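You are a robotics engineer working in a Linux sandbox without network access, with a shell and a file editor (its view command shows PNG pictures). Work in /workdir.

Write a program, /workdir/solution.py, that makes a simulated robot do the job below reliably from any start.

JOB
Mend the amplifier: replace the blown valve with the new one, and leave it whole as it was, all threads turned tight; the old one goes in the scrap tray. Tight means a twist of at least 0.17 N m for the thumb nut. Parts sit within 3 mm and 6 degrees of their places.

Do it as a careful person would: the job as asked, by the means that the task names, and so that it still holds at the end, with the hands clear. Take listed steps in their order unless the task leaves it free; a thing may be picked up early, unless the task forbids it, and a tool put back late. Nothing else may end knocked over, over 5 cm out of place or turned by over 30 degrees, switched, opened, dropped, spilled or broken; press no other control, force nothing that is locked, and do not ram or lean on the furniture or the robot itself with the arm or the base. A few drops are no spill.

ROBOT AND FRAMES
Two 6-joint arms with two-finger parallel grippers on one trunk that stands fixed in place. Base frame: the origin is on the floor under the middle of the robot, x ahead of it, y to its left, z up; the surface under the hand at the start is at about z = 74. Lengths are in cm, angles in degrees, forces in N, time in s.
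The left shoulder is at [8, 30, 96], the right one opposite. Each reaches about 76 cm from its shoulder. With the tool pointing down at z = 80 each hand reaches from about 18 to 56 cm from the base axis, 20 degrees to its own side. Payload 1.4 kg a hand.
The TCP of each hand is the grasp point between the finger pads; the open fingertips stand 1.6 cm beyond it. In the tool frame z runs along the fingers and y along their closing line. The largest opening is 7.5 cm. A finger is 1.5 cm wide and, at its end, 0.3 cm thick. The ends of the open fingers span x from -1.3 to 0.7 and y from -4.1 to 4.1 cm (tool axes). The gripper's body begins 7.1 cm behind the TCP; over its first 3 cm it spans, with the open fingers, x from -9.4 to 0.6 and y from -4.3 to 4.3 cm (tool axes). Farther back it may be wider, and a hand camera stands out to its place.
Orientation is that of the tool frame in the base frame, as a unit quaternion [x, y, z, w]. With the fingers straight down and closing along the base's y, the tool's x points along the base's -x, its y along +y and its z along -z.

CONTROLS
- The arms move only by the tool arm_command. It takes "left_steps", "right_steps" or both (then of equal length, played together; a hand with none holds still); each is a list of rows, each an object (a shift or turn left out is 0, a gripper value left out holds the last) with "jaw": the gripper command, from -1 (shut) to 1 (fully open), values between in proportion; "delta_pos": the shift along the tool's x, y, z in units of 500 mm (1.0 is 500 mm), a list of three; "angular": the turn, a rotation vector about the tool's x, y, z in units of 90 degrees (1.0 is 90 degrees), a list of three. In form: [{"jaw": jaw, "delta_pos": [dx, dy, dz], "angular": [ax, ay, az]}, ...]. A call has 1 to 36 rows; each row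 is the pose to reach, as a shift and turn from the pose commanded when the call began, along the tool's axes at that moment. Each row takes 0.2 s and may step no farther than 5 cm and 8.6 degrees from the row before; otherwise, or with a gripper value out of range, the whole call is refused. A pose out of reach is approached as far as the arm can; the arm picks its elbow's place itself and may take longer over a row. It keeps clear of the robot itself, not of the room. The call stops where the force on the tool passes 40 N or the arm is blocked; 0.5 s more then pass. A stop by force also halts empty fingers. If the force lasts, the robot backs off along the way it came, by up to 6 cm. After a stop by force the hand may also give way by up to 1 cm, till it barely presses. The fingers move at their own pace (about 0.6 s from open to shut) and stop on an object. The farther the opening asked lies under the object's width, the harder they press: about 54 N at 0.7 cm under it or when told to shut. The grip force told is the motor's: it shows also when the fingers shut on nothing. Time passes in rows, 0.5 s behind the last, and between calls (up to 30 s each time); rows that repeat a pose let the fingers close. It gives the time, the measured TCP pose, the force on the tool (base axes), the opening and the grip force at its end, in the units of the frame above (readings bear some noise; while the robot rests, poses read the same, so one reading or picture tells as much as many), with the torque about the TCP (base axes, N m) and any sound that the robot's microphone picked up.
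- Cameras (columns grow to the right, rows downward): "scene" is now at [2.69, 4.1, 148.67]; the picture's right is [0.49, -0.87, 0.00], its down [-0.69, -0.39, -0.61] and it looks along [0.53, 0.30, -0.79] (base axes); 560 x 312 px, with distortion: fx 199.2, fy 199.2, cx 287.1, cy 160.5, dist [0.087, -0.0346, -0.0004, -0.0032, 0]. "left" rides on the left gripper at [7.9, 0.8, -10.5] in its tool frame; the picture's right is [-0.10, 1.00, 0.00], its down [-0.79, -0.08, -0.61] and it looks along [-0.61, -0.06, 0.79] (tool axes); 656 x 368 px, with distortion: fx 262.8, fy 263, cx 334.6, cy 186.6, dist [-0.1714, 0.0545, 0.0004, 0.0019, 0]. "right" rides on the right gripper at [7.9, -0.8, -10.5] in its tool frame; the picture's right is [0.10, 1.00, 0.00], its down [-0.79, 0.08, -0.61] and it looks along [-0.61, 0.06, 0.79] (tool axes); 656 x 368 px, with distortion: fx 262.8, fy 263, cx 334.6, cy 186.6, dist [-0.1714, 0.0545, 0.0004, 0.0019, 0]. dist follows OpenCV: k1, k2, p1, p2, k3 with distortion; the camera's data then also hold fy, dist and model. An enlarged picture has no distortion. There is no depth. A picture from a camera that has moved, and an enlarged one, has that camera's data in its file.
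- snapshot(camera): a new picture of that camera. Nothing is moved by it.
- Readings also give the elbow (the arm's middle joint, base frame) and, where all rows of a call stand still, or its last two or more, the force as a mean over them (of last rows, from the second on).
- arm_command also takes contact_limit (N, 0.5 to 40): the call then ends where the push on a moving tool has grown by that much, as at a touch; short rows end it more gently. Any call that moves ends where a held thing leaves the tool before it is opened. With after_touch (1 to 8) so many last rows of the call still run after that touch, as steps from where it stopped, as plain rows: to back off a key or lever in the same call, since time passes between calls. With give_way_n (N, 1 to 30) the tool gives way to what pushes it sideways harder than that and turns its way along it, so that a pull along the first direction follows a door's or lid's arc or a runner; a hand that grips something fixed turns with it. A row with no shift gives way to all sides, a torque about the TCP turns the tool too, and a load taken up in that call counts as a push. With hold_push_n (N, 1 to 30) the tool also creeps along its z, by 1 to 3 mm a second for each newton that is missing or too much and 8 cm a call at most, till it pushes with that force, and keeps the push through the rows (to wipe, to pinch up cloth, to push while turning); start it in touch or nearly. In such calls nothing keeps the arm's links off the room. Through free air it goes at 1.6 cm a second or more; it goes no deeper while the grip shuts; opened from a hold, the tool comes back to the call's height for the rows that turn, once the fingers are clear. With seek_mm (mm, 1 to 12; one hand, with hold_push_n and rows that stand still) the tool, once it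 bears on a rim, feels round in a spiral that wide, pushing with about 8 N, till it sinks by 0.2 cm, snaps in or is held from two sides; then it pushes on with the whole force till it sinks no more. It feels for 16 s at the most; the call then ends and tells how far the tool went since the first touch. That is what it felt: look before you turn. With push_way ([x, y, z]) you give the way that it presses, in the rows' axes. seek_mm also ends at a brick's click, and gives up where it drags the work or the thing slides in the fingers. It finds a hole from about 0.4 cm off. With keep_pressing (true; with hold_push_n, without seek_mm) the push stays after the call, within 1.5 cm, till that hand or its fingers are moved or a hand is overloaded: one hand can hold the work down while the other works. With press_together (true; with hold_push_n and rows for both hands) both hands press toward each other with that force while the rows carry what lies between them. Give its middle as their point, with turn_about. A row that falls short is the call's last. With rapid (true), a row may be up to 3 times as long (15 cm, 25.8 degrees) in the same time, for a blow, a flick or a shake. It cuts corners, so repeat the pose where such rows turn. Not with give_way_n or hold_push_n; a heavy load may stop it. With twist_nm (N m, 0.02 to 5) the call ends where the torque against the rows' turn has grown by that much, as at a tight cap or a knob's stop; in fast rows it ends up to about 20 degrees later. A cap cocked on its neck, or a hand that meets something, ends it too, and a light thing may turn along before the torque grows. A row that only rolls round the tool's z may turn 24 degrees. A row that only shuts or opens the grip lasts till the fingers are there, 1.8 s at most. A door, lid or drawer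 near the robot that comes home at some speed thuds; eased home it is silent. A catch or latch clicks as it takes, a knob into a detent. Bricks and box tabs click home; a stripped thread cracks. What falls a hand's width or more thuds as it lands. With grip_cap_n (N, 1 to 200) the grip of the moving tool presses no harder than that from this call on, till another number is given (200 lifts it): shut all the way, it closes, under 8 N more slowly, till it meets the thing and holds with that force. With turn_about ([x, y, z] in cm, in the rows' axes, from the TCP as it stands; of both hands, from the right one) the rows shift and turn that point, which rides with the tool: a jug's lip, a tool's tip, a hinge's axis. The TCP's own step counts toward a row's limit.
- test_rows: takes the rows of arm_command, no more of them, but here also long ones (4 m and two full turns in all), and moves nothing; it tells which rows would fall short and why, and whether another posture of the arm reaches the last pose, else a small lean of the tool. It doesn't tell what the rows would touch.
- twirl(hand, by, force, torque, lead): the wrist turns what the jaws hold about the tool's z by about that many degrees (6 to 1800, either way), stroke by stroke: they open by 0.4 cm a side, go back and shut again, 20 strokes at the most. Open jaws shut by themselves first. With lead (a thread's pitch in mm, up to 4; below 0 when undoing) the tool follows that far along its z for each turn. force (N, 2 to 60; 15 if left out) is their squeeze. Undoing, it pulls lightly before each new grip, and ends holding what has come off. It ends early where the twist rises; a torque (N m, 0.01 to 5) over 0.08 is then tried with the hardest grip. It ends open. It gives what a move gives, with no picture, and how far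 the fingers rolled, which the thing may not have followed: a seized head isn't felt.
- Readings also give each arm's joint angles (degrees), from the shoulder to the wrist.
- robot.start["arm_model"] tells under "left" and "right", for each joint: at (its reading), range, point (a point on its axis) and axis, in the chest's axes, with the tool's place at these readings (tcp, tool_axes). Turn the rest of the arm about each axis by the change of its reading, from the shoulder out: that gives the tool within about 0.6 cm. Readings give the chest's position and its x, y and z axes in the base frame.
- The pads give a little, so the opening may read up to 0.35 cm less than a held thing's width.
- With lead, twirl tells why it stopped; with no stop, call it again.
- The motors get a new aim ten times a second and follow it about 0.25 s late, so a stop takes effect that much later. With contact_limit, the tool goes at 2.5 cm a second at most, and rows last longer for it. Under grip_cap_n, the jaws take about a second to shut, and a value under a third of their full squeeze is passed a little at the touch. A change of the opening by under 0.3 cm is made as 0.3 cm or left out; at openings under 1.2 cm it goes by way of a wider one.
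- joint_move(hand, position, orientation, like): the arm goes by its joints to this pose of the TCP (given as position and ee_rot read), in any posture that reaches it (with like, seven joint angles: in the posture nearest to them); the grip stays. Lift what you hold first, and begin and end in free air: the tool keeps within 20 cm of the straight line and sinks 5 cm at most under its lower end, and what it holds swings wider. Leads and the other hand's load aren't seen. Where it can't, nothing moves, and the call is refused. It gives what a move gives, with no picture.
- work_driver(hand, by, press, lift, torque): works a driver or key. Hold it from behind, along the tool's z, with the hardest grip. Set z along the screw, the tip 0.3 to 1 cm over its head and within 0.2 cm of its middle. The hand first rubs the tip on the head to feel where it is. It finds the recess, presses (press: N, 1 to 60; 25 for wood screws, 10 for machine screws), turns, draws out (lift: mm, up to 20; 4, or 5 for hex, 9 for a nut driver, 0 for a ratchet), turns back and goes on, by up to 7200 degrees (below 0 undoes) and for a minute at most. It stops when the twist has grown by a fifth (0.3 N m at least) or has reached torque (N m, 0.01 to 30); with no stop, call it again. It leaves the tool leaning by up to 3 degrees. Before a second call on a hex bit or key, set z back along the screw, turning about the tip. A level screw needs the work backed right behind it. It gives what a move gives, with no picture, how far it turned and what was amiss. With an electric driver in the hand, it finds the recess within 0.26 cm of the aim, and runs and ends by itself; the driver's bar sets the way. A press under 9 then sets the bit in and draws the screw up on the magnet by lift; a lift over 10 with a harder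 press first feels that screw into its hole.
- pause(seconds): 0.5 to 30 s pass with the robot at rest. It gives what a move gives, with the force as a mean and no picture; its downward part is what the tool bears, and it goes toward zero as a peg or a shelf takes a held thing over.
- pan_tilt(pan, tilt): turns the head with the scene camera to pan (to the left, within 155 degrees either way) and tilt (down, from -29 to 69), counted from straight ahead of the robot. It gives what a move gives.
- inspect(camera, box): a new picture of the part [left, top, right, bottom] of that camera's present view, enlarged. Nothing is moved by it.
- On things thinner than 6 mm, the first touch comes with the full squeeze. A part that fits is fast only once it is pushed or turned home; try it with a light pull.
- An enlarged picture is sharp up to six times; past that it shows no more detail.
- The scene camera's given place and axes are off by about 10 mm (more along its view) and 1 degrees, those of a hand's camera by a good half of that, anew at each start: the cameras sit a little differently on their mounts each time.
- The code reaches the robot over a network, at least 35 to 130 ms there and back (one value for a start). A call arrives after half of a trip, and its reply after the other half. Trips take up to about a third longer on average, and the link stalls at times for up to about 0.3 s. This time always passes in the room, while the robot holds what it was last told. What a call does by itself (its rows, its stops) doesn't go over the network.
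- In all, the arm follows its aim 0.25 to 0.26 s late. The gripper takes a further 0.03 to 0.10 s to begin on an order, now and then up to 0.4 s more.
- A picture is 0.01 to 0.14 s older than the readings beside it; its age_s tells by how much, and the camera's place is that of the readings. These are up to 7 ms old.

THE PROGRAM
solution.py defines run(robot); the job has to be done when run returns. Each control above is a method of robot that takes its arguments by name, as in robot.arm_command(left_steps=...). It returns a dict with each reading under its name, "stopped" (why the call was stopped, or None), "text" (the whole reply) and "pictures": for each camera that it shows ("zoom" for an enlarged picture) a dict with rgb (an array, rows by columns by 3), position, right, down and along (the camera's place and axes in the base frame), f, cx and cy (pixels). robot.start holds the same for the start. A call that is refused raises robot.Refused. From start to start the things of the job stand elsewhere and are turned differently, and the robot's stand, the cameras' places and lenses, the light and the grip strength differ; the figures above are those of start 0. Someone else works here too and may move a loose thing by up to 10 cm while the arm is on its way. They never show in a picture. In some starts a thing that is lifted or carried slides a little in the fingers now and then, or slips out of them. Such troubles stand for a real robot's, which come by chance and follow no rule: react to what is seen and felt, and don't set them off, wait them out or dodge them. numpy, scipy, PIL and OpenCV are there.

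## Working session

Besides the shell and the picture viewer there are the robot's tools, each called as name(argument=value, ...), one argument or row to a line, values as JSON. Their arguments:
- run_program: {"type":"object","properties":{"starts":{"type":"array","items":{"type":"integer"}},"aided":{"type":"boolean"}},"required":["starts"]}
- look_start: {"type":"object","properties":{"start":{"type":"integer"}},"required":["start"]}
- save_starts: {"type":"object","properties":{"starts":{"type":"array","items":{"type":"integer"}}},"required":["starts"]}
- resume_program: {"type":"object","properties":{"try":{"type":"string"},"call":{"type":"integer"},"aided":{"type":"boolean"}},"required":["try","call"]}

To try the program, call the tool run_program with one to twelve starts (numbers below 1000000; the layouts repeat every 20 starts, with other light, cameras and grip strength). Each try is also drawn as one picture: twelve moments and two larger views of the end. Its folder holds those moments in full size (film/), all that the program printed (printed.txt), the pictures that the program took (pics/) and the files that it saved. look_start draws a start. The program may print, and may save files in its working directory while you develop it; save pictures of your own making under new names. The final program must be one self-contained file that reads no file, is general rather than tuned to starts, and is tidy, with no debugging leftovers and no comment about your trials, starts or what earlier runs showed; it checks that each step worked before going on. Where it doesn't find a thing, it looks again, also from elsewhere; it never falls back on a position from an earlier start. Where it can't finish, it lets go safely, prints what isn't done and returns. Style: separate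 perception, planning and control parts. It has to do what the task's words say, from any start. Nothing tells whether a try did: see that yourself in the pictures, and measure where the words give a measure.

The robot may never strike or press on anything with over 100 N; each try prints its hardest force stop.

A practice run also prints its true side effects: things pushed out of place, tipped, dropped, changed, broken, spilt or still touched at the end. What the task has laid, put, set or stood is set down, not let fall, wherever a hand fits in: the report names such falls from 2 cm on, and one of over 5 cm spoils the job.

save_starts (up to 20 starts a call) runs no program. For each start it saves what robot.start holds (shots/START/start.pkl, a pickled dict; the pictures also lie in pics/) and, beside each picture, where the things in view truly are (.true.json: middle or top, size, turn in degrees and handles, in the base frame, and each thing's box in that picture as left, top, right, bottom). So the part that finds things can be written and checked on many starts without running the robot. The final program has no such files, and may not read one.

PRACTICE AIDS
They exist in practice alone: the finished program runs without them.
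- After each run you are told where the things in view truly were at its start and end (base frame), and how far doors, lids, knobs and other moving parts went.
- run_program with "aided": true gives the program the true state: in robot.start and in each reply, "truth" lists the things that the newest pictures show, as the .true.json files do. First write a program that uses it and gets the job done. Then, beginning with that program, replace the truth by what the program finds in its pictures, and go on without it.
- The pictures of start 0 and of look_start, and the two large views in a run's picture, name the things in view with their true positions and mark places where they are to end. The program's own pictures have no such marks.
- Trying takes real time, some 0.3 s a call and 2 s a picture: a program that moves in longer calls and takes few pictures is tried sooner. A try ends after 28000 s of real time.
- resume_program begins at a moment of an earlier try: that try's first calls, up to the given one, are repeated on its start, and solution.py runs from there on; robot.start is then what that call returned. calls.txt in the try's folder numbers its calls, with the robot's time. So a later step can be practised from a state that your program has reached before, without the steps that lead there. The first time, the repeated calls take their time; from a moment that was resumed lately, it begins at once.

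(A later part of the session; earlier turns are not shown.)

run_program(
  starts=[245,246,247,248,249,250,251,252,254,255,257,259],
  aided=true,
)

```text
start 245: the program ran to its end; ended at 1208 s after 797 calls; force stops 0; side effects: none; picture: runs/051_start245/film.png
truly, at the start (base frame, cm): valve amplifier middle [47.5, 12.4, 82.6], turned -94.0 degrees; guard cage middle [43.7, 12.7, 85.7], turned -94.0 degrees; new valve middle [70.9, 3.0, 75.5], turned 70.0 degrees; valve shield middle [43.7, 12.7, 83.8], turned -94.0 degrees; thumb nut middle [44.2, 19.5, 90.6], turned -94.0 degrees; thumb nut middle [43.2, 5.9, 90.6], turned -94.0 degrees; scrap tray top [64.1, -13.5, 74.4], turned 124.0 degrees; scrap tray middle [64.1, -13.5, 75.5], turned -56.0 degrees; leaflet middle [74.5, 28.3, 87.3], turned -57.0 degrees; valve stand middle [72.1, -6.0, 74.9], turned -45.0 degrees; transistor middle [81.1, -32.0, 74.7], turned -45.0 degrees; transistor middle [81.2, -40.7, 74.7], turned -45.0 degrees
truly, at the end (base frame, cm): valve amplifier middle [47.5, 12.4, 82.6], turned -94.0 degrees; guard cage middle [43.8, 12.8, 85.7], turned -94.0 degrees; valve shield middle [43.7, 12.7, 83.8], turned -93.0 degrees; thumb nut middle [44.2, 19.5, 90.6], turned -124.0 degrees; thumb nut middle [43.2, 5.9, 90.6], turned 87.0 degrees; blown valve middle [64.5, -13.2, 75.9], turned 56.0 degrees; scrap tray top [64.1, -13.5, 74.4], turned 124.0 degrees
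While taking off the valve shield: the left arm was stopped (stopped in row 3 (left hand): the held thing left the tool; the commanded pose is now the measured one).
While scrapping the blown valve: the blown valve does not come out.
undone: [] time 1207.2

start 246: the program ran to its end; ended at 1093 s after 683 calls; force stops 0; side effects: none; picture: runs/051_start246/film.png
truly, at the start (base frame, cm): valve amplifier middle [46.1, 17.4, 82.6], turned -100.0 degrees; guard cage middle [42.4, 18.0, 85.7], turned -100.0 degrees; new valve middle [50.1, -14.4, 75.5], turned 80.0 degrees; valve shield middle [42.4, 18.0, 83.8], turned -100.0 degrees; thumb nut middle [43.5, 24.7, 90.6], turned -100.0 degrees; thumb nut middle [41.2, 11.3, 90.6], turned -100.0 degrees; scrap tray top [43.1, -5.1, 74.4], turned 7.0 degrees; transistor middle [44.7, -40.0, 74.7], turned -90.0 degrees; white jack socket middle [50.7, -39.8, 74.7], turned -90.0 degrees; transistor middle [38.7, -46.2, 74.7], turned -90.0 degrees; yellow potentiometer middle [44.7, -46.2, 75.7], turned -90.0 degrees; blue potentiometer middle [50.7, -46.2, 75.7], turned -90.0 degrees; valve stand middle [56.9, -15.2, 74.9], turned -90.0 degrees; pedal battery middle [37.7, -53.2, 74.8], turned -90.0 degrees; red potentiometer middle [56.7, -46.2, 75.7], turned -90.0 degrees; circuit board middle [49.2, -53.2, 75.6], turned -90.0 degrees
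truly, at the end (base frame, cm): valve amplifier middle [46.1, 17.4, 82.6], turned -100.0 degrees; guard cage middle [42.5, 17.9, 85.7], turned -100.0 degrees; new valve middle [42.4, 18.0, 83.5], turned -102.0 degrees; valve shield middle [42.4, 18.0, 83.8], turned -100.0 degrees; thumb nut middle [43.5, 24.7, 90.6], turned -137.0 degrees; thumb nut middle [41.2, 11.3, 90.6], turned 143.0 degrees; blown valve middle [42.9, -5.2, 76.0], turned 108.0 degrees; scrap tray top [43.1, -5.1, 74.4], turned 7.0 degrees; pedal battery middle [37.7, -53.2, 74.8], turned -90.0 degrees; transistor middle [38.7, -46.2, 74.7], turned -90.0 degrees; yellow potentiometer middle [44.7, -46.2, 75.7], turned -90.0 degrees; circuit board middle [49.2, -53.2, 75.6], turned -90.0 degrees; transistor middle [44.7, -40.0, 74.7], turned -90.0 degrees; parts rest middle [49.2, -53.2, 74.6], turned -90.0 degrees; pedal base middle [49.2, -64.0, 75.0], turned -90.0 degrees; blue potentiometer middle [50.7, -46.2, 75.7], turned -90.0 degrees
undone: [] time 1092.2

start 247: the program ran to its end; ended at 1190 s after 823 calls; force stops 0; side effects: none; picture: runs/051_start247/film.png
truly, at the start (base frame, cm): valve amplifier middle [52.9, 12.4, 82.6], turned -82.0 degrees; guard cage middle [49.1, 11.9, 85.7], turned -82.0 degrees; new valve middle [61.8, -6.6, 75.6], turned 150.0 degrees; valve shield middle [49.1, 11.9, 83.8], turned -82.0 degrees; thumb nut middle [48.2, 18.7, 90.6], turned -82.0 degrees; thumb nut middle [50.0, 5.2, 90.6], turned -82.0 degrees; scrap tray top [42.2, -19.9, 74.4], turned -72.0 degrees; scrap tray middle [42.2, -19.9, 75.5], turned 108.0 degrees; valve stand middle [56.7, -25.2, 74.9], turned -90.0 degrees; transistor middle [44.7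, -50.0, 74.7], turned -90.0 degrees; white jack socket middle [50.7, -49.8, 74.7], turned -90.0 degrees; black jack socket middle [56.7, -50.2, 74.7], turned -90.0 degrees; transistor middle [38.7, -56.2, 74.7], turned -90.0 degrees; yellow potentiometer middle [44.7, -56.2, 75.7], turned -90.0 degrees; blue potentiometer middle [50.7, -56.2, 75.7], turned -90.0 degrees; red potentiometer middle [56.7, -56.2, 75.7], turned -90.0 degrees
truly, at the end (base frame, cm): valve amplifier middle [52.9, 12.4, 82.6], turned -82.0 degrees; guard cage middle [49.1, 11.8, 85.7], turned -82.0 degrees; new valve middle [49.1, 11.9, 83.5], turned -46.0 degrees; valve shield middle [49.1, 11.9, 83.8], turned -83.0 degrees; thumb nut middle [48.2, 18.7, 90.6], turned -64.0 degrees; thumb nut middle [50.0, 5.2, 90.6], turned -108.0 degrees; blown valve middle [43.5, -19.6, 76.0], turned 16.0 degrees; scrap tray top [42.2, -19.9, 74.4], turned -72.0 degrees; transistor middle [38.7, -56.2, 74.7], turned -90.0 degrees; pedal battery middle [37.7, -63.2, 74.8], turned -90.0 degrees; yellow potentiometer middle [44.7, -56.2, 75.7], turned -90.0 degrees; transistor middle [44.7, -50.0, 74.7], turned -90.0 degrees; circuit board middle [49.2, -63.2, 75.6], turned -90.0 degrees; blue potentiometer middle [50.7, -56.2, 75.7], turned -90.0 degrees; white jack socket middle [50.7, -49.8, 74.7], turned -90.0 degrees; parts rest middle [49.2, -63.2, 74.6], turned -90.0 degrees
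undone: [] time 1189.8

start 248: the program ran to its end; ended at 1030 s after 684 calls; force stops 0; side effects: none; picture: runs/051_start248/film.png
truly, at the start (base frame, cm): valve amplifier middle [48.5, 28.4, 82.6], turned -79.0 degrees; guard cage middle [44.8, 27.7, 85.7], turned -79.0 degrees; new valve middle [62.8, 9.4, 75.6], turned -177.0 degrees; valve shield middle [44.8, 27.7, 83.8], turned -79.0 degrees; thumb nut middle [43.5, 34.3, 90.6], turned -79.0 degrees; thumb nut middle [46.0, 21.0, 90.6], turned -79.0 degrees; scrap tray top [47.7, -5.8, 74.4], turned 90.0 degrees; transistor middle [43.7, -36.2, 74.7], turned -90.0 degrees; transistor middle [49.7, -30.0, 74.7], turned -90.0 degrees; yellow potentiometer middle [49.7, -36.2, 75.7], turned -90.0 degrees; pedal battery middle [42.7, -43.2, 74.8], turned -90.0 degrees; white jack socket middle [55.7, -29.8, 74.7], turned -90.0 degrees; blue potentiometer middle [55.7, -36.2, 75.7], turned -90.0 degrees; circuit board middle [54.2, -43.2, 75.6], turned -90.0 degrees; parts rest middle [54.2, -43.2, 74.6], turned -90.0 degrees; black jack socket middle [61.7, -30.2, 74.7], turned -90.0 degrees
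truly, at the end (base frame, cm): valve amplifier middle [48.5, 28.4, 82.6], turned -79.0 degrees; guard cage middle [44.8, 27.7, 85.7], turned -80.0 degrees; valve shield middle [44.8, 27.7, 83.8], turned -79.0 degrees; thumb nut middle [43.5, 34.3, 90.6], turned 161.0 degrees; thumb nut middle [46.0, 21.0, 90.6], turned 175.0 degrees; blown valve middle [47.6, -6.4, 76.0], turned -31.0 degrees; scrap tray top [47.7, -5.8, 74.4], turned 90.0 degrees; pedal battery middle [42.7, -43.2, 74.8], turned -90.0 degrees; pedal base middle [54.2, -54.0, 75.0], turned -90.0 degrees; pedal cover middle [54.2, -64.8, 75.5], turned -90.0 degrees; yellow potentiometer middle [49.7, -36.2, 75.7], turned -90.0 degrees; circuit board middle [54.2, -43.2, 75.6], turned -90.0 degrees; parts rest middle [54.2, -43.2, 74.6], turned -90.0 degrees
undone: [] time 1030.2

start 249: the program ran to its end; ended at 1114 s after 723 calls; force stops 0; side effects: none; picture: runs/051_start249/film.png
truly, at the start (base frame, cm): valve amplifier middle [47.7, 10.3, 82.6], turned -74.0 degrees; guard cage middle [44.0, 9.2, 85.7], turned -74.0 degrees; new valve middle [69.3, 15.0, 75.5], turned -141.0 degrees; valve shield middle [44.0, 9.2, 83.8], turned -74.0 degrees; thumb nut middle [42.1, 15.7, 90.6], turned -74.0 degrees; thumb nut middle [45.9, 2.7, 90.6], turned -74.0 degrees; scrap tray top [62.6, -9.3, 74.4], turned 135.0 degrees; scrap tray middle [62.6, -9.3, 75.5], turned -45.0 degrees; leaflet middle [73.8, 31.5, 87.3], turned -43.0 degrees; transistor middle [81.2, -33.6, 74.7], turned -45.0 degrees; transistor middle [81.1, -25.0, 74.7], turned -45.0 degrees
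truly, at the end (base frame, cm): valve amplifier middle [47.7, 10.3, 82.6], turned -74.0 degrees; guard cage middle [43.9, 9.2, 85.7], turned -74.0 degrees; new valve middle [44.0, 9.2, 83.5], turned -150.0 degrees; valve shield middle [44.0, 9.2, 83.8], turned -73.0 degrees; thumb nut middle [42.1, 15.7, 90.6], turned -100.0 degrees; thumb nut middle [45.9, 2.7, 90.6], turned -177.0 degrees; blown valve middle [62.5, -9.2, 76.0], turned 85.0 degrees; scrap tray top [62.6, -9.3, 74.4], turned 135.0 degrees
undone: [] time 1113.4

start 250: the program ran to its end; ended at 1055 s after 706 calls; force stops 0; side effects: none; picture: runs/051_start250/film.png
truly, at the start (base frame, cm): valve amplifier middle [47.3, -28.7, 82.6], turned -149.0 degrees; guard cage middle [45.3, -25.4, 85.7], turned -149.0 degrees; new valve middle [56.4, -40.9, 75.5], turned -44.0 degrees; valve shield middle [45.3, -25.4, 83.8], turned -149.0 degrees; thumb nut middle [51.1, -21.9, 90.6], turned -149.0 degrees; thumb nut middle [39.5, -29.0, 90.6], turned -149.0 degrees; scrap tray top [26.1, -48.4, 74.4], turned 45.0 degrees; scrap tray middle [26.1, -48.4, 75.5], turned -135.0 degrees; valve stand middle [36.4, -57.9, 74.9], turned -135.0 degrees
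truly, at the end (base frame, cm): valve amplifier middle [47.2, -28.7, 82.6], turned -149.0 degrees; guard cage middle [45.3, -25.4, 85.7], turned -149.0 degrees; valve shield middle [45.3, -25.4, 83.8], turned -152.0 degrees; thumb nut middle [51.1, -21.9, 90.6], turned -175.0 degrees; thumb nut middle [39.5, -29.0, 90.6], turned -7.0 degrees; blown valve middle [26.4, -48.4, 76.0], turned 115.0 degrees; scrap tray top [26.1, -48.4, 74.4], turned 45.0 degrees; scrap tray middle [26.1, -48.4, 75.5], turned -135.0 degrees; valve stand middle [36.4, -57.9, 74.9], turned -135.0 degrees; transistor middle [10.4, -67.0, 74.7], turned -135.0 degrees; white jack socket middle [14.7, -71.1, 74.7], turned -135.0 degrees; black jack socket middle [18.8, -75.6, 74.7], turned -135.0 degrees; yellow potentiometer middle [6.0, -71.3, 75.7], turned -135.0 degrees; blue potentiometer middle [10.3, -75.6, 75.7], turned -135.0 degrees; transistor middle [1.8, -67.1, 74.7], turned -135.0 degrees; red potentiometer middle [14.5, -79.8, 75.7], turned -135.0 degrees
undone: [] time 1054.9

start 251: the program ran to its end; ended at 1096 s after 724 calls; force stops 0; side effects: none; picture: runs/051_start251/film.png
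truly, at the start (base frame, cm): valve amplifier middle [44.9, 8.7, 82.6], turned -73.0 degrees; guard cage middle [41.3, 7.6, 85.7], turned -73.0 degrees; new valve middle [63.6, 16.9, 75.5], turned 119.0 degrees; valve shield middle [41.3, 7.6, 83.8], turned -73.0 degrees; thumb nut middle [39.3, 14.1, 90.6], turned -73.0 degrees; thumb nut middle [43.3, 1.1, 90.6], turned -73.0 degrees; scrap tray top [62.6, -9.3, 74.4], turned 135.0 degrees; scrap tray middle [62.6, -9.3, 75.5], turned -45.0 degrees; leaflet middle [77.7, 32.1, 87.3], turned -50.0 degrees; transistor middle [81.2, -33.6, 74.7], turned -45.0 degrees; transistor middle [81.1, -25.0, 74.7], turned -45.0 degrees
truly, at the end (base frame, cm): valve amplifier middle [44.9, 8.7, 82.6], turned -73.0 degrees; guard cage middle [41.2, 7.6, 85.7], turned -73.0 degrees; new valve middle [41.3, 7.6, 83.5], turned 57.0 degrees; valve shield middle [41.3, 7.6, 83.8], turned -72.0 degrees; thumb nut middle [39.3, 14.1, 90.6], turned 169.0 degrees; thumb nut middle [43.3, 1.1, 90.6], turned 132.0 degrees; blown valve middle [63.0, -9.8, 76.0], turned 85.0 degrees; scrap tray top [62.6, -9.3, 74.4], turned 135.0 degrees
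undone: [] time 1095.9

start 252: the program ran to its end; ended at 1201 s after 1040 calls; force stops 0; side effects: va nut1 on the floor; picture: runs/051_start252/film.png
truly, at the start (base frame, cm): valve amplifier middle [47.6, 15.2, 82.6], turned -69.0 degrees; guard cage middle [44.0, 13.9, 85.7], turned -69.0 degrees; new valve middle [64.6, -3.5, 75.5], turned -141.0 degrees; valve shield middle [44.0, 13.9, 83.8], turned -69.0 degrees; thumb nut middle [41.6, 20.2, 90.6], turned -69.0 degrees; thumb nut middle [46.4, 7.5, 90.6], turned -69.0 degrees; scrap tray top [69.7, -16.3, 74.4], turned 135.0 degrees; scrap tray middle [69.7, -16.3, 75.5], turned -45.0 degrees; leaflet middle [76.6, 29.9, 87.3], turned -35.0 degrees
truly, at the end (base frame, cm): valve amplifier middle [47.6, 15.2, 82.6], turned -69.0 degrees; guard cage middle [44.0, 13.9, 85.7], turned -70.0 degrees; valve shield middle [44.0, 13.9, 83.8], turned -69.0 degrees; thumb nut middle [31.0, 15.1, 74.6], turned 166.0 degrees; thumb nut middle [-15.9, -31.3, 1.2], turned -9.0 degrees; blown valve middle [70.7, -16.0, 76.0], turned -96.0 degrees; scrap tray top [69.7, -16.3, 74.4], turned 135.0 degrees
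While tightening a thumb nut: the left arm was stopped (stopped in row 6 (left hand): the held thing left the tool; the commanded pose is now the measured one).
While tightening a thumb nut: cannot find the thumb nut.
While tightening a thumb nut: cannot find the thumb nut.
While tightening a thumb nut: cannot find the thumb nut.
While tightening a thumb nut: cannot find the thumb nut.
While tightening a thumb nut: cannot find the thumb nut.
undone: ['tightening a thumb nut', 'tightening a thumb nut', 'checking the amplifier'] time 1200.7

start 254: the program ran to its end; ended at 1112 s after 728 calls; force stops 0; side effects: none; picture: runs/051_start254/film.png
truly, at the start (base frame, cm): valve amplifier middle [49.1, 7.7, 82.6], turned -109.0 degrees; guard cage middle [45.5, 9.0, 85.7], turned -109.0 degrees; new valve middle [65.2, 1.6, 75.6], turned -99.0 degrees; valve shield middle [45.5, 9.0, 83.8], turned -109.0 degrees; thumb nut middle [47.8, 15.4, 90.6], turned -109.0 degrees; thumb nut middle [43.3, 2.6, 90.6], turned -109.0 degrees; scrap tray top [52.7, -15.8, 74.4], turned 90.0 degrees; transistor middle [48.7, -46.2, 74.7], turned -90.0 degrees; scrap tray middle [52.7, -15.8, 75.5], turned -90.0 degrees; yellow potentiometer middle [54.7, -46.2, 75.7], turned -90.0 degrees; pedal battery middle [47.7, -53.2, 74.8], turned -90.0 degrees; black jack socket middle [66.7, -40.2, 74.7], turned -90.0 degrees; circuit board middle [59.2, -53.2, 75.6], turned -90.0 degrees; parts rest middle [59.2, -53.2, 74.6], turned -90.0 degrees; valve stand middle [66.7, -15.2, 74.9], turned -90.0 degrees; foot switch middle [69.9, -53.2, 76.0], turned -90.0 degrees
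truly, at the end (base frame, cm): valve amplifier middle [49.1, 7.7, 82.6], turned -109.0 degrees; guard cage middle [45.6, 9.0, 85.7], turned -109.0 degrees; valve shield middle [45.5, 9.0, 83.8], turned -110.0 degrees; thumb nut middle [47.8, 15.4, 90.6], turned 161.0 degrees; thumb nut middle [43.3, 2.6, 90.6], turned 150.0 degrees; blown valve middle [53.5, -15.5, 76.0], turned -141.0 degrees; scrap tray top [52.7, -15.8, 74.4], turned 90.0 degrees; pedal battery middle [47.7, -53.2, 74.8], turned -90.0 degrees; transistor middle [48.7, -46.2, 74.7], turned -90.0 degrees; yellow potentiometer middle [54.7, -46.2, 75.7], turned -90.0 degrees; transistor middle [54.7, -40.0, 74.7], turned -90.0 degrees; circuit board middle [59.2, -53.2, 75.6], turned -90.0 degrees; parts rest middle [59.2, -53.2, 74.6], turned -90.0 degrees
undone: [] time 1111.9

start 255: the program ran to its end; ended at 1117 s after 737 calls; force stops 0; side effects: none; picture: runs/051_start255/film.png
truly, at the start (base frame, cm): valve amplifier middle [51.2, -24.5, 82.6], turned -138.0 degrees; guard cage middle [48.7, -21.7, 85.7], turned -138.0 degrees; new valve middle [32.3, -45.1, 75.5], turned 144.0 degrees; valve shield middle [48.7, -21.7, 83.8], turned -138.0 degrees; thumb nut middle [53.8, -17.1, 90.6], turned -138.0 degrees; thumb nut middle [43.6, -26.2, 90.6], turned -138.0 degrees; scrap tray top [22.6, -44.9, 74.4], turned 45.0 degrees; scrap tray middle [22.6, -44.9, 75.5], turned -135.0 degrees; valve stand middle [41.7, -44.1, 74.9], turned -120.0 degrees; white jack socket middle [11.2, -67.6, 74.7], turned -135.0 degrees
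truly, at the end (base frame, cm): valve amplifier middle [51.2, -24.5, 82.6], turned -138.0 degrees; guard cage middle [48.7, -21.6, 85.7], turned -138.0 degrees; valve shield middle [48.7, -21.7, 83.8], turned -138.0 degrees; thumb nut middle [53.8, -17.1, 90.6], turned 135.0 degrees; thumb nut middle [43.6, -26.2, 90.6], turned 70.0 degrees; blown valve middle [23.4, -44.1, 76.0], turned 144.0 degrees; scrap tray top [22.4, -44.8, 74.4], turned 46.0 degrees; scrap tray middle [22.4, -44.8, 75.5], turned -134.0 degrees; white jack socket middle [11.2, -67.6, 74.7], turned -135.0 degrees; black jack socket middle [15.2, -72.0, 74.7], turned -135.0 degrees; valve stand middle [41.7, -44.1, 74.9], turned -120.0 degrees; blue potentiometer middle [6.7, -72.1, 75.7], turned -135.0 degrees; yellow potentiometer middle [2.5, -67.8, 75.7], turned -135.0 degrees; red potentiometer middle [11.0, -76.3, 75.7], turned -135.0 degrees; circuit board middle [0.7, -75.9, 75.6], turned -135.0 degrees; parts rest middle [0.7, -75.9, 74.6], turned -135.0 degrees
undone: [] time 1116.6

start 257: the program ran to its end; ended at 1038 s after 710 calls; force stops 0; side effects: none; picture: runs/051_start257/film.png
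truly, at the start (base frame, cm): valve amplifier middle [48.8, 21.2, 82.6], turned -52.0 degrees; guard cage middle [45.8, 18.8, 85.7], turned -52.0 degrees; new valve middle [40.3, 7.8, 75.5], turned -102.0 degrees; valve shield middle [45.8, 18.8, 83.8], turned -52.0 degrees; thumb nut middle [41.6, 24.1, 90.6], turned -52.0 degrees; thumb nut middle [50.0, 13.5, 90.6], turned -52.0 degrees; scrap tray top [62.2, -6.4, 74.4], turned -34.0 degrees; scrap tray middle [62.2, -6.4, 75.5], turned 146.0 degrees; leaflet middle [73.4, 33.1, 87.3], turned -60.0 degrees; transistor middle [81.1, -25.0, 74.7], turned -45.0 degrees; transistor middle [81.2, -33.6, 74.7], turned -45.0 degrees
truly, at the end (base frame, cm): valve amplifier middle [48.8, 21.2, 82.6], turned -52.0 degrees; guard cage middle [45.8, 18.7, 85.7], turned -52.0 degrees; new valve middle [45.8, 18.8, 83.5], turned -42.0 degrees; valve shield middle [45.8, 18.8, 83.8], turned -51.0 degrees; thumb nut middle [41.6, 24.1, 90.6], turned -88.0 degrees; thumb nut middle [50.0, 13.5, 90.6], turned -145.0 degrees; blown valve middle [63.1, -6.8, 76.0], turned 56.0 degrees; scrap tray top [62.2, -6.4, 74.4], turned -34.0 degrees
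undone: [] time 1037.9

start 259: the program ran to its end; ended at 1157 s after 748 calls; force stops 0; side effects: none; picture: runs/051_start259/film.png
truly, at the start (base frame, cm): valve amplifier middle [46.9, 10.2, 82.6], turned -85.0 degrees; guard cage middle [43.1, 9.9, 85.7], turned -85.0 degrees; new valve middle [72.8, -22.0, 75.6], turned -169.0 degrees; valve shield middle [43.1, 9.9, 83.8], turned -85.0 degrees; thumb nut middle [42.5, 16.7, 90.6], turned -85.0 degrees; thumb nut middle [43.7, 3.1, 90.6], turned -85.0 degrees; scrap tray top [61.2, -14.5, 74.4], turned -27.0 degrees; scrap tray middle [61.2, -14.5, 75.5], turned 153.0 degrees; leaflet middle [74.7, 27.0, 87.3], turned -56.0 degrees; valve stand middle [79.1, -13.1, 74.9], turned -45.0 degrees
truly, at the end (base frame, cm): valve amplifier middle [46.9, 10.2, 82.6], turned -85.0 degrees; guard cage middle [43.0, 9.9, 85.7], turned -85.0 degrees; new valve middle [43.1, 9.9, 83.5], turned -46.0 degrees; valve shield middle [43.1, 9.9, 83.8], turned -84.0 degrees; thumb nut middle [42.5, 16.7, 90.6], turned -135.0 degrees; thumb nut middle [43.7, 3.1, 90.6], turned 138.0 degrees; blown valve middle [61.8, -14.5, 75.9], turned -117.0 degrees; scrap tray top [61.2, -14.5, 74.4], turned -27.0 degrees
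undone: [] time 1156.8
```

```bash
cd /workdir; ls dev; ls runs | tail -20; grep -n TROUBLE -B9 -A22 runs/051_start252/trace.txt | cut -c1-220 | head -120
```

```text
D1.pkl
D143.pkl
DF.pkl
bars.py
body.py
bundle.py
dbg.py
dr1.py
e1.py
ed.py
ends.py
f1.py
fr.pkl
fr.py
fr2.py
hooks.py
k153.pkl
ld.py
lg.py
lib0.py
mk.py
mock.py
nut2.py
nut3.py
nut4.py
nut5.py
nut6.py
nutset.py
o3.txt
o6.txt
old
p0_geometry.py
p1_arm.py
p2_fit.py
p2b_search.py
p3_models.py
p4_calib.py
p5_control.py
p6_world.py
p7_plan.py
p8_skills.py
pl1.py
pl2.py
pl2b.py
pl3.py
poses5.pkl
r1.txt
r2.txt
rect.py
reg.py
rp.py
slips.py
sm.py
st1.py
st10.py
st2.py
st3.py
st4.py
st5.py
st6.py
st7.py
st8.py
st9.py
sur.py
survey.pkl
t.py
t2.py
tb0.py
tb1.py
tb2.py
tb3.py
tb4.py
tb5.py
tr.sh
tumble.py
v1.py
v2.py
valves.pkl
x_bar.py
x_body.py
x_drop.py
x_fall.py
x_rake.py
x_side.py
x_twist.py
050_start236
050_start237
050_start238
050_start239
050_start240
050_start241
050_start243
050_start244
051_start245
051_start246
051_start247
051_start248
051_start249
051_start250
051_start251
051_start252
051_start254
051_start255
051_start257
051_start259
471- 540  768.2     strokes(thumb nut, r1) -> None  
472- 540  768.2     strokes(thumb nut, r2) -> None  
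473- 540  768.2     strokes(thumb nut, r3) -> None  
474- 540  768.2     strokes(thumb nut, r4) -> None  
475- 540  768.2     strokes(thumb nut, r5) -> (r5,75,145)  
476- 540  768.2     transfer(thumb nut, .) -> l1 cost 4.6  
477- 540  768.2   strokes(thumb nut, l1) -> (l1,330,470)  
478- 540  768.2   mate(left, thumb nut, @[47.   7.8 89.9], 0.60)
479- 541  770.0       !! stopped: stopped in row 6 (left hand): the held thing left the tool; the commanded pose is now the measured one
480: 541  770.0       !! TROUBLE the left arm was stopped (stopped in row 6 (left hand): the held thing left the tool; the commanded pose is now the measured one)
481- 541  770.0 recover(thumb nut)
482- 541  770.0   back_off()
483- 542  771.5     heard thud
484- 546  778.5     travel(left, @[ 23.2  54.6 102. ]) -> None  
485- 550  780.4   find_on_seat(scene, thumb nut) ->  thumb nut at [37.38  5.5  85.39] err [ 6.38 -9.6  10.79] tilt 2.0/0 
486- 550  780.4   survey((amplifier), (thumb nut))
487- 554  781.6       learn scene fit 0.94/573 surprise 1.0
488- 554  781.6     observe_amplifier(view554) -> True  
489- 554  781.6       find_on_seat(scene, thumb nut) ->  thumb nut at [37.38  5.5  85.39] err [ 6.38 -9.6  10.79] tilt 2.0/0 
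490- 555  781.6       find_near(scene, thumb nut, @[76.8 -3.7 75.9]) ->  thumb nut at [37.38  5.5  85.39] err [ 6.38 -9.6  10.79] tilt 2.0/0 
491- 556  781.6       find_near(scene, thumb nut, @[76.8 -3.7 75.9]) ->  thumb nut at [37.38  5.5  85.39] err [ 6.38 -9.6  10.79] tilt 2.0/0 
492- 557  781.6       find_near(scene, thumb nut, @[80.6 -7.4 75.9]) ->  thumb nut at [37.38  5.5  85.39] err [ 6.38 -9.6  10.79] tilt 2.0/0 
493- 558  781.6       find_near(scene, thumb nut, @[80.6 -7.4 75.9]) ->  thumb nut at [37.38  5.5  85.39] err [ 6.38 -9.6  10.79] tilt 2.0/0 
494- 558  781.6     find_in(view553, thumb nut) ->  thumb nut at [37.38  5.5  85.39] err [ 6.38 -9.6  10.79] tilt 2.0/0 
495- 561  784.2 fit_nut(thumb nut)
496- 561  784.2   bring(thumb nut, ., l1)
497- 561  784.2     survey((amplifier,thumb nut))
498- 565  786.0         learn scene fit 0.93/572 surprise 0.8
499- 565  786.0       observe_amplifier(view565) -> True  
500- 565  786.0         find_on_seat(scene, thumb nut) ->  thumb nut at [37.38  5.5  85.39] err [ 6.38 -9.6  10.79] tilt 2.0/0 
501- 566  786.0         find_near(scene, thumb nut, @[76.8 -3.7 75.9]) ->  thumb nut at [37.38  5.5  85.39] err [ 6.38 -9.6  10.79] tilt 2.0/0 
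502- 567  786.0         find_near(scene, thumb nut, @[76.8 -3.7 75.9]) ->  thumb nut at [37.38  5.5  85.39] err [ 6.38 -9.6  10.79] tilt 2.0/0 
--
554- 630  842.9       find_in(view622, thumb nut) ->  thumb nut at [ 87.38 -37.02  74.66] err [ 56.38 -52.12   0.06] tilt 180.0/0 
555- 631  846.6       travel(left, @[40.1 33.7 91.9], 7.50) -> None  
556- 633  847.6         find_on_seat(left, thumb nut) ->  thumb nut at [ 87.38 -37.02  74.66] err [ 56.38 -52.12   0.06] tilt 180.0/0 
557- 635  848.8         find_near(left, thumb nut, @[32.  16.5 74. ]) ->  thumb nut at [ 87.38 -37.02  74.66] err [ 56.38 -52.12   0.06] tilt 180.0/0 
558- 635  848.8       find_in(view633, thumb nut) ->  thumb nut at [ 87.38 -37.02  74.66] err [ 56.38 -52.12   0.06] tilt 180.0/0 
559- 636  851.6       travel(left, @[ 23.2  54.6 102. ]) -> None  
560- 637  854.5       travel(right, @[ 50.8 -26.2  86.3], 7.50) -> None  
561- 639  855.6         find_on_seat(right, thumb nut) ->  thumb nut at [ 87.38 -37.02  74.66] err [ 56.38 -52.12   0.06] tilt 180.0/0 
562- 639  855.6       find_in(view639, thumb nut) ->  thumb nut at [ 87.38 -37.02  74.66] err [ 56.38 -52.12   0.06] tilt 180.0/0 
563: 639  855.6       !! TROUBLE cannot find the thumb nut
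564- 639  855.6 recover(thumb nut)
565- 639  855.6   back_off()
566- 643  861.6     travel(right, @[ 23.2 -54.6 102. ]) -> None  
567- 646  863.0   find_on_seat(scene, thumb nut) ->  thumb nut at [ 87.38 -37.02  74.66] err [ 56.38 -52.12   0.06] tilt 180.0/0 
568- 646  863.0   survey((amplifier), (thumb nut))
569- 650  864.2       learn scene fit 0.94/577 surprise 0.6
570- 650  864.2     observe_amplifier(view650) -> True  
571- 650  864.2       find_on_seat(scene, thumb nut) ->  thumb nut at [ 87.38 -37.02  74.66] err [ 56.38 -52.12   0.06] tilt 180.0/0 
572- 651  864.2       find_near(scene, thumb nut, @[80.6 -7.3 75.9]) ->  thumb nut at [ 87.38 -37.02  74.66] err [ 56.38 -52.12   0.06] tilt 180.0/0 
573- 652  864.2       find_near(scene, thumb nut, @[80.6 -7.3 75.9]) ->  thumb nut at [ 87.38 -37.02  74.66] err [ 56.38 -52.12   0.06] tilt 180.0/0 
574- 653  864.2       find_near(scene, thumb nut, @[76.8 -3.7 75.9]) ->  thumb nut at [ 87.38 -37.02  74.66] err [ 56.38 -52.12   0.06] tilt 180.0/0 
575- 654  864.2       find_near(scene, thumb nut, @[76.8 -3.7 75.9]) ->  thumb nut at [ 87.38 -37.02  74.66] err [ 56.38 -52.12   0.06] tilt 180.0/0 
576- 654  864.2     find_in(view649, thumb nut) ->  thumb nut at [ 87.38 -37.02  74.66] err [ 56.38 -52.12   0.06] tilt 180.0/0 
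577- 657  866.6 fit_nut(thumb nut)
578- 657  866.6   bring(thumb nut, ., l1)
579- 657  866.6     survey((amplifier,thumb nut))
580- 661  868.5         learn scene fit 0.94/574 surprise 0.5
581- 661  868.5       observe_amplifier(view661) -> True  
582- 661  868.5         find_on_seat(scene, thumb nut) ->  thumb nut at [ 87.38 -37.02  74.66] err [ 56.38 -52.12   0.06] tilt 180.0/0 
583- 662  868.5         find_near(scene, thumb nut, @[80.6 -7.3 75.9]) ->  thumb nut at [ 87.38 -37.02  74.66] err [ 56.38 -52.12   0.06] tilt 180.0/0 
584- 663  868.5         find_near(scene, thumb nut, @[80.5 -7.3 75.9]) ->  thumb nut at [ 87.38 -37.02  74.66] err [ 56.38 -52.12   0.06] tilt 180.0/0 
585- 664  868.5         find_near(scene, thumb nut, @[76.9 -3.6 75.9]) ->  thumb nut at [ 87.38 -37.02  74.66] err [ 56.38 -52.12   0.06] tilt 180.0/0 
--
638- 730  928.0       find_in(view722, thumb nut) ->  thumb nut at [ 86.97 -37.23  74.67] err [ 55.97 -52.33   0.07] tilt 0.0/0 
639- 731  931.5       travel(left, @[40.1 33.7 91.9], 7.50) -> None  
640- 733  932.6         find_on_seat(left, thumb nut) ->  thumb nut at [ 86.97 -37.23  74.67] err [ 55.97 -52.33   0.07] tilt 0.0/0 
641- 735  933.8         find_near(left, thumb nut, @[31.9 16.5 74. ]) ->  thumb nut at [ 86.97 -37.23  74.67] err [ 55.97 -52.33   0.07] tilt 0.0/0 
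642- 735  933.8       find_in(view733, thumb nut) ->  thumb nut at [ 86.97 -37.23  74.67] err [ 55.97 -52.33   0.07] tilt 0.0/0 
643- 736  936.6       travel(left, @[ 23.2  54.6 102. ]) -> None  
644- 737  939.6       travel(right, @[ 50.8 -26.2  86.3], 7.50) -> None  
645- 739  940.6         find_on_seat(right, thumb nut) ->  thumb nut at [ 86.97 -37.23  74.67] err [ 55.97 -52.33   0.07] tilt 0.0/0 
646- 739  940.6       find_in(view739, thumb nut) ->  thumb nut at [ 86.97 -37.23  74.67] err [ 55.97 -52.33   0.07] tilt 0.0/0 
647: 739  940.6       !! TROUBLE cannot find the thumb nut
648- 739  940.6 recover(thumb nut)
649- 739  940.6   back_off()
650- 743  946.8     travel(right, @[ 23.2 -54.6 102. ]) -> None  
651- 746  948.2   find_on_seat(scene, thumb nut) ->  thumb nut at [ 86.97 -37.23  74.67] err [ 55.97 -52.33   0.07] tilt 0.0/0 
652- 746  948.2   survey((amplifier), (thumb nut))
653- 750  949.5       learn scene fit 0.94/580 surprise 0.5
654- 750  949.5     observe_amplifier(view750) -> True  
655- 750  949.5       find_on_seat(scene, thumb nut) ->  thumb nut at [ 86.97 -37.23  74.67] err [ 55.97 -52.33   0.07] tilt 0.0/0 
656- 751  949.5       find_near(scene, thumb nut, @[80.7 -7.4 75.9]) ->  thumb nut at [ 86.97 -37.23  74.67] err [ 55.97 -52.33   0.07] tilt 0.0/0 
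657- 752  949.5       find_near(scene, thumb nut, @[80.7 -7.4 75.9]) ->  thumb nut at [ 86.97 -37.23  74.67] err [ 55.97 -52.33   0.07] tilt 0.0/0 
658- 753  949.5       find_near(scene, thumb nut, @[76.8 -3.6 75.9]) ->  thumb nut at [ 86.97 -37.23  74.67] err [ 55.97 -52.33   0.07] tilt 0.0/0 
659- 754  949.5       find_near(scene, thumb nut, @[76.8 -3.6 75.9]) ->  thumb nut at [ 86.97 -37.23  74.67] err [ 55.97 -52.33   0.07] tilt 0.0/0 
660- 754  949.5     find_in(view749, thumb nut) ->  thumb nut at [ 86.97 -37.23  74.67] err [ 55.97 -52.33   0.07] tilt 0.0/0 
661- 757  951.8 fit_nut(thumb nut)
662- 757  951.8   bring(thumb nut, ., l1)
663- 757  951.8     survey((amplifier,thumb nut))
664- 761  953.8         learn scene fit 0.94/579 surprise 0.5
665- 761  953.8       observe_amplifier(view761) -> True  
666- 761  953.8         find_on_seat(scene, thumb nut) ->  thumb nut at [ 86.97 -37.23  74.67] err [ 55.97 -52.33   0.07] tilt 0.0/0 
667- 762  953.8         find_near(scene, thumb nut, @[80.7 -7.4 75.9]) ->  thumb nut at [ 86.97 -37.23  74.67] err [ 55.97 -52.33   0.07] tilt 0.0/0 
668- 763  953.8         find_near(scene, thumb nut, @[80.7 -7.4 75.9]) ->  thumb nut at [ 86.97 -37.23  74.67] err [ 55.97 -52.33   0.07] tilt 0.0/0 
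669- 764  953.8         find_near(scene, thumb nut, @[76.8 -3.6 75.9]) ->  thumb nut at [ 86.97 -37.23  74.67] err [ 55.97 -52.33   0.07] tilt 0.0/0 
--
720- 826 1010.9       find_in(view820, thumb nut) ->  thumb nut at [ 86.89 -37.24  74.67] err [ 55.89 -52.34   0.07] tilt 0.0/0 
721- 827 1014.2       travel(left, @[40.1 33.7 91.9], 7.50) -> None  
722- 829 1015.3         find_on_seat(left, thumb nut) ->  thumb nut at [ 86.89 -37.24  74.67] err [ 55.89 -52.34   0.07] tilt 0.0/0 
723- 831 1016.5         find_near(left, thumb nut, @[32.  16.5 74. ]) ->  thumb nut at [ 86.89 -37.24  74.67] err [ 55.89 -52.34   0.07] tilt 0.0/0 
724- 831 1016.5       find_in(view829, thumb nut) ->  thumb nut at [ 86.89 -37.24  74.67] err [ 55.89 -52.34   0.07] tilt 0.0/0 
725- 832 1019.3       travel(left, @[ 23.2  54.6 102. ]) -> None  
726- 833 1022.1       travel(right, @[ 50.8 -26.2  86.3], 7.50) -> None  
727- 835 1023.2         find_on_seat(right, thumb nut) ->  thumb nut at [ 86.89 -37.24  74.67] err [ 55.89 -52.34   0.07] tilt 0.0/0 
728- 835 1023.2       find_in(view835, thumb nut) ->  thumb nut at [ 86.89 -37.24  74.67] err [ 55.89 -52.34   0.07] tilt 0.0/0 
729: 835 1023.2       !! TROUBLE cannot find the thumb nut
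730- 835 1023.2 recover(thumb nut)
731- 835 1023.2   back_off()
732- 839 1029.3     travel(right, @[ 23.2 -54.6 102. ]) -> None  
733- 842 1030.6   find_on_seat(scene, thumb nut) ->  thumb nut at [ 86.89 -37.24  74.67] err [ 55.89 -52.34   0.07] tilt 0.0/0 
734- 842 1030.6   survey((amplifier), (thumb nut))
735- 846 1031.8       learn scene fit 0.93/571 surprise 0.4
736- 846 1031.8     observe_amplifier(view846) -> True  
737- 846 1031.8       find_on_seat(scene, thumb nut) ->  thumb nut at [ 86.89 -37.24  74.67] err [ 55.89 -52.34   0.07] tilt 0.0/0 
738- 847 1031.8       find_near(scene, thumb nut, @[80.6 -7.2 75.9]) ->  thumb nut at [ 86.89 -37.24  74.67] err [ 55.89 -52.34   0.07] tilt 0.0/0 
739- 848 1031.8       find_near(scene, thumb nut, @[80.6 -7.2 75.9]) ->  thumb nut at [ 86.89 -37.24  74.67] err [ 55.89 -52.34   0.07] tilt 0.0/0 
740- 849 1031.8       find_near(scene, thumb nut, @[76.8 -3.6 75.9]) ->  thumb nut at [ 86.89 -37.24  74.67] err [ 55.89 -52.34   0.07] tilt 0.0/0 
```

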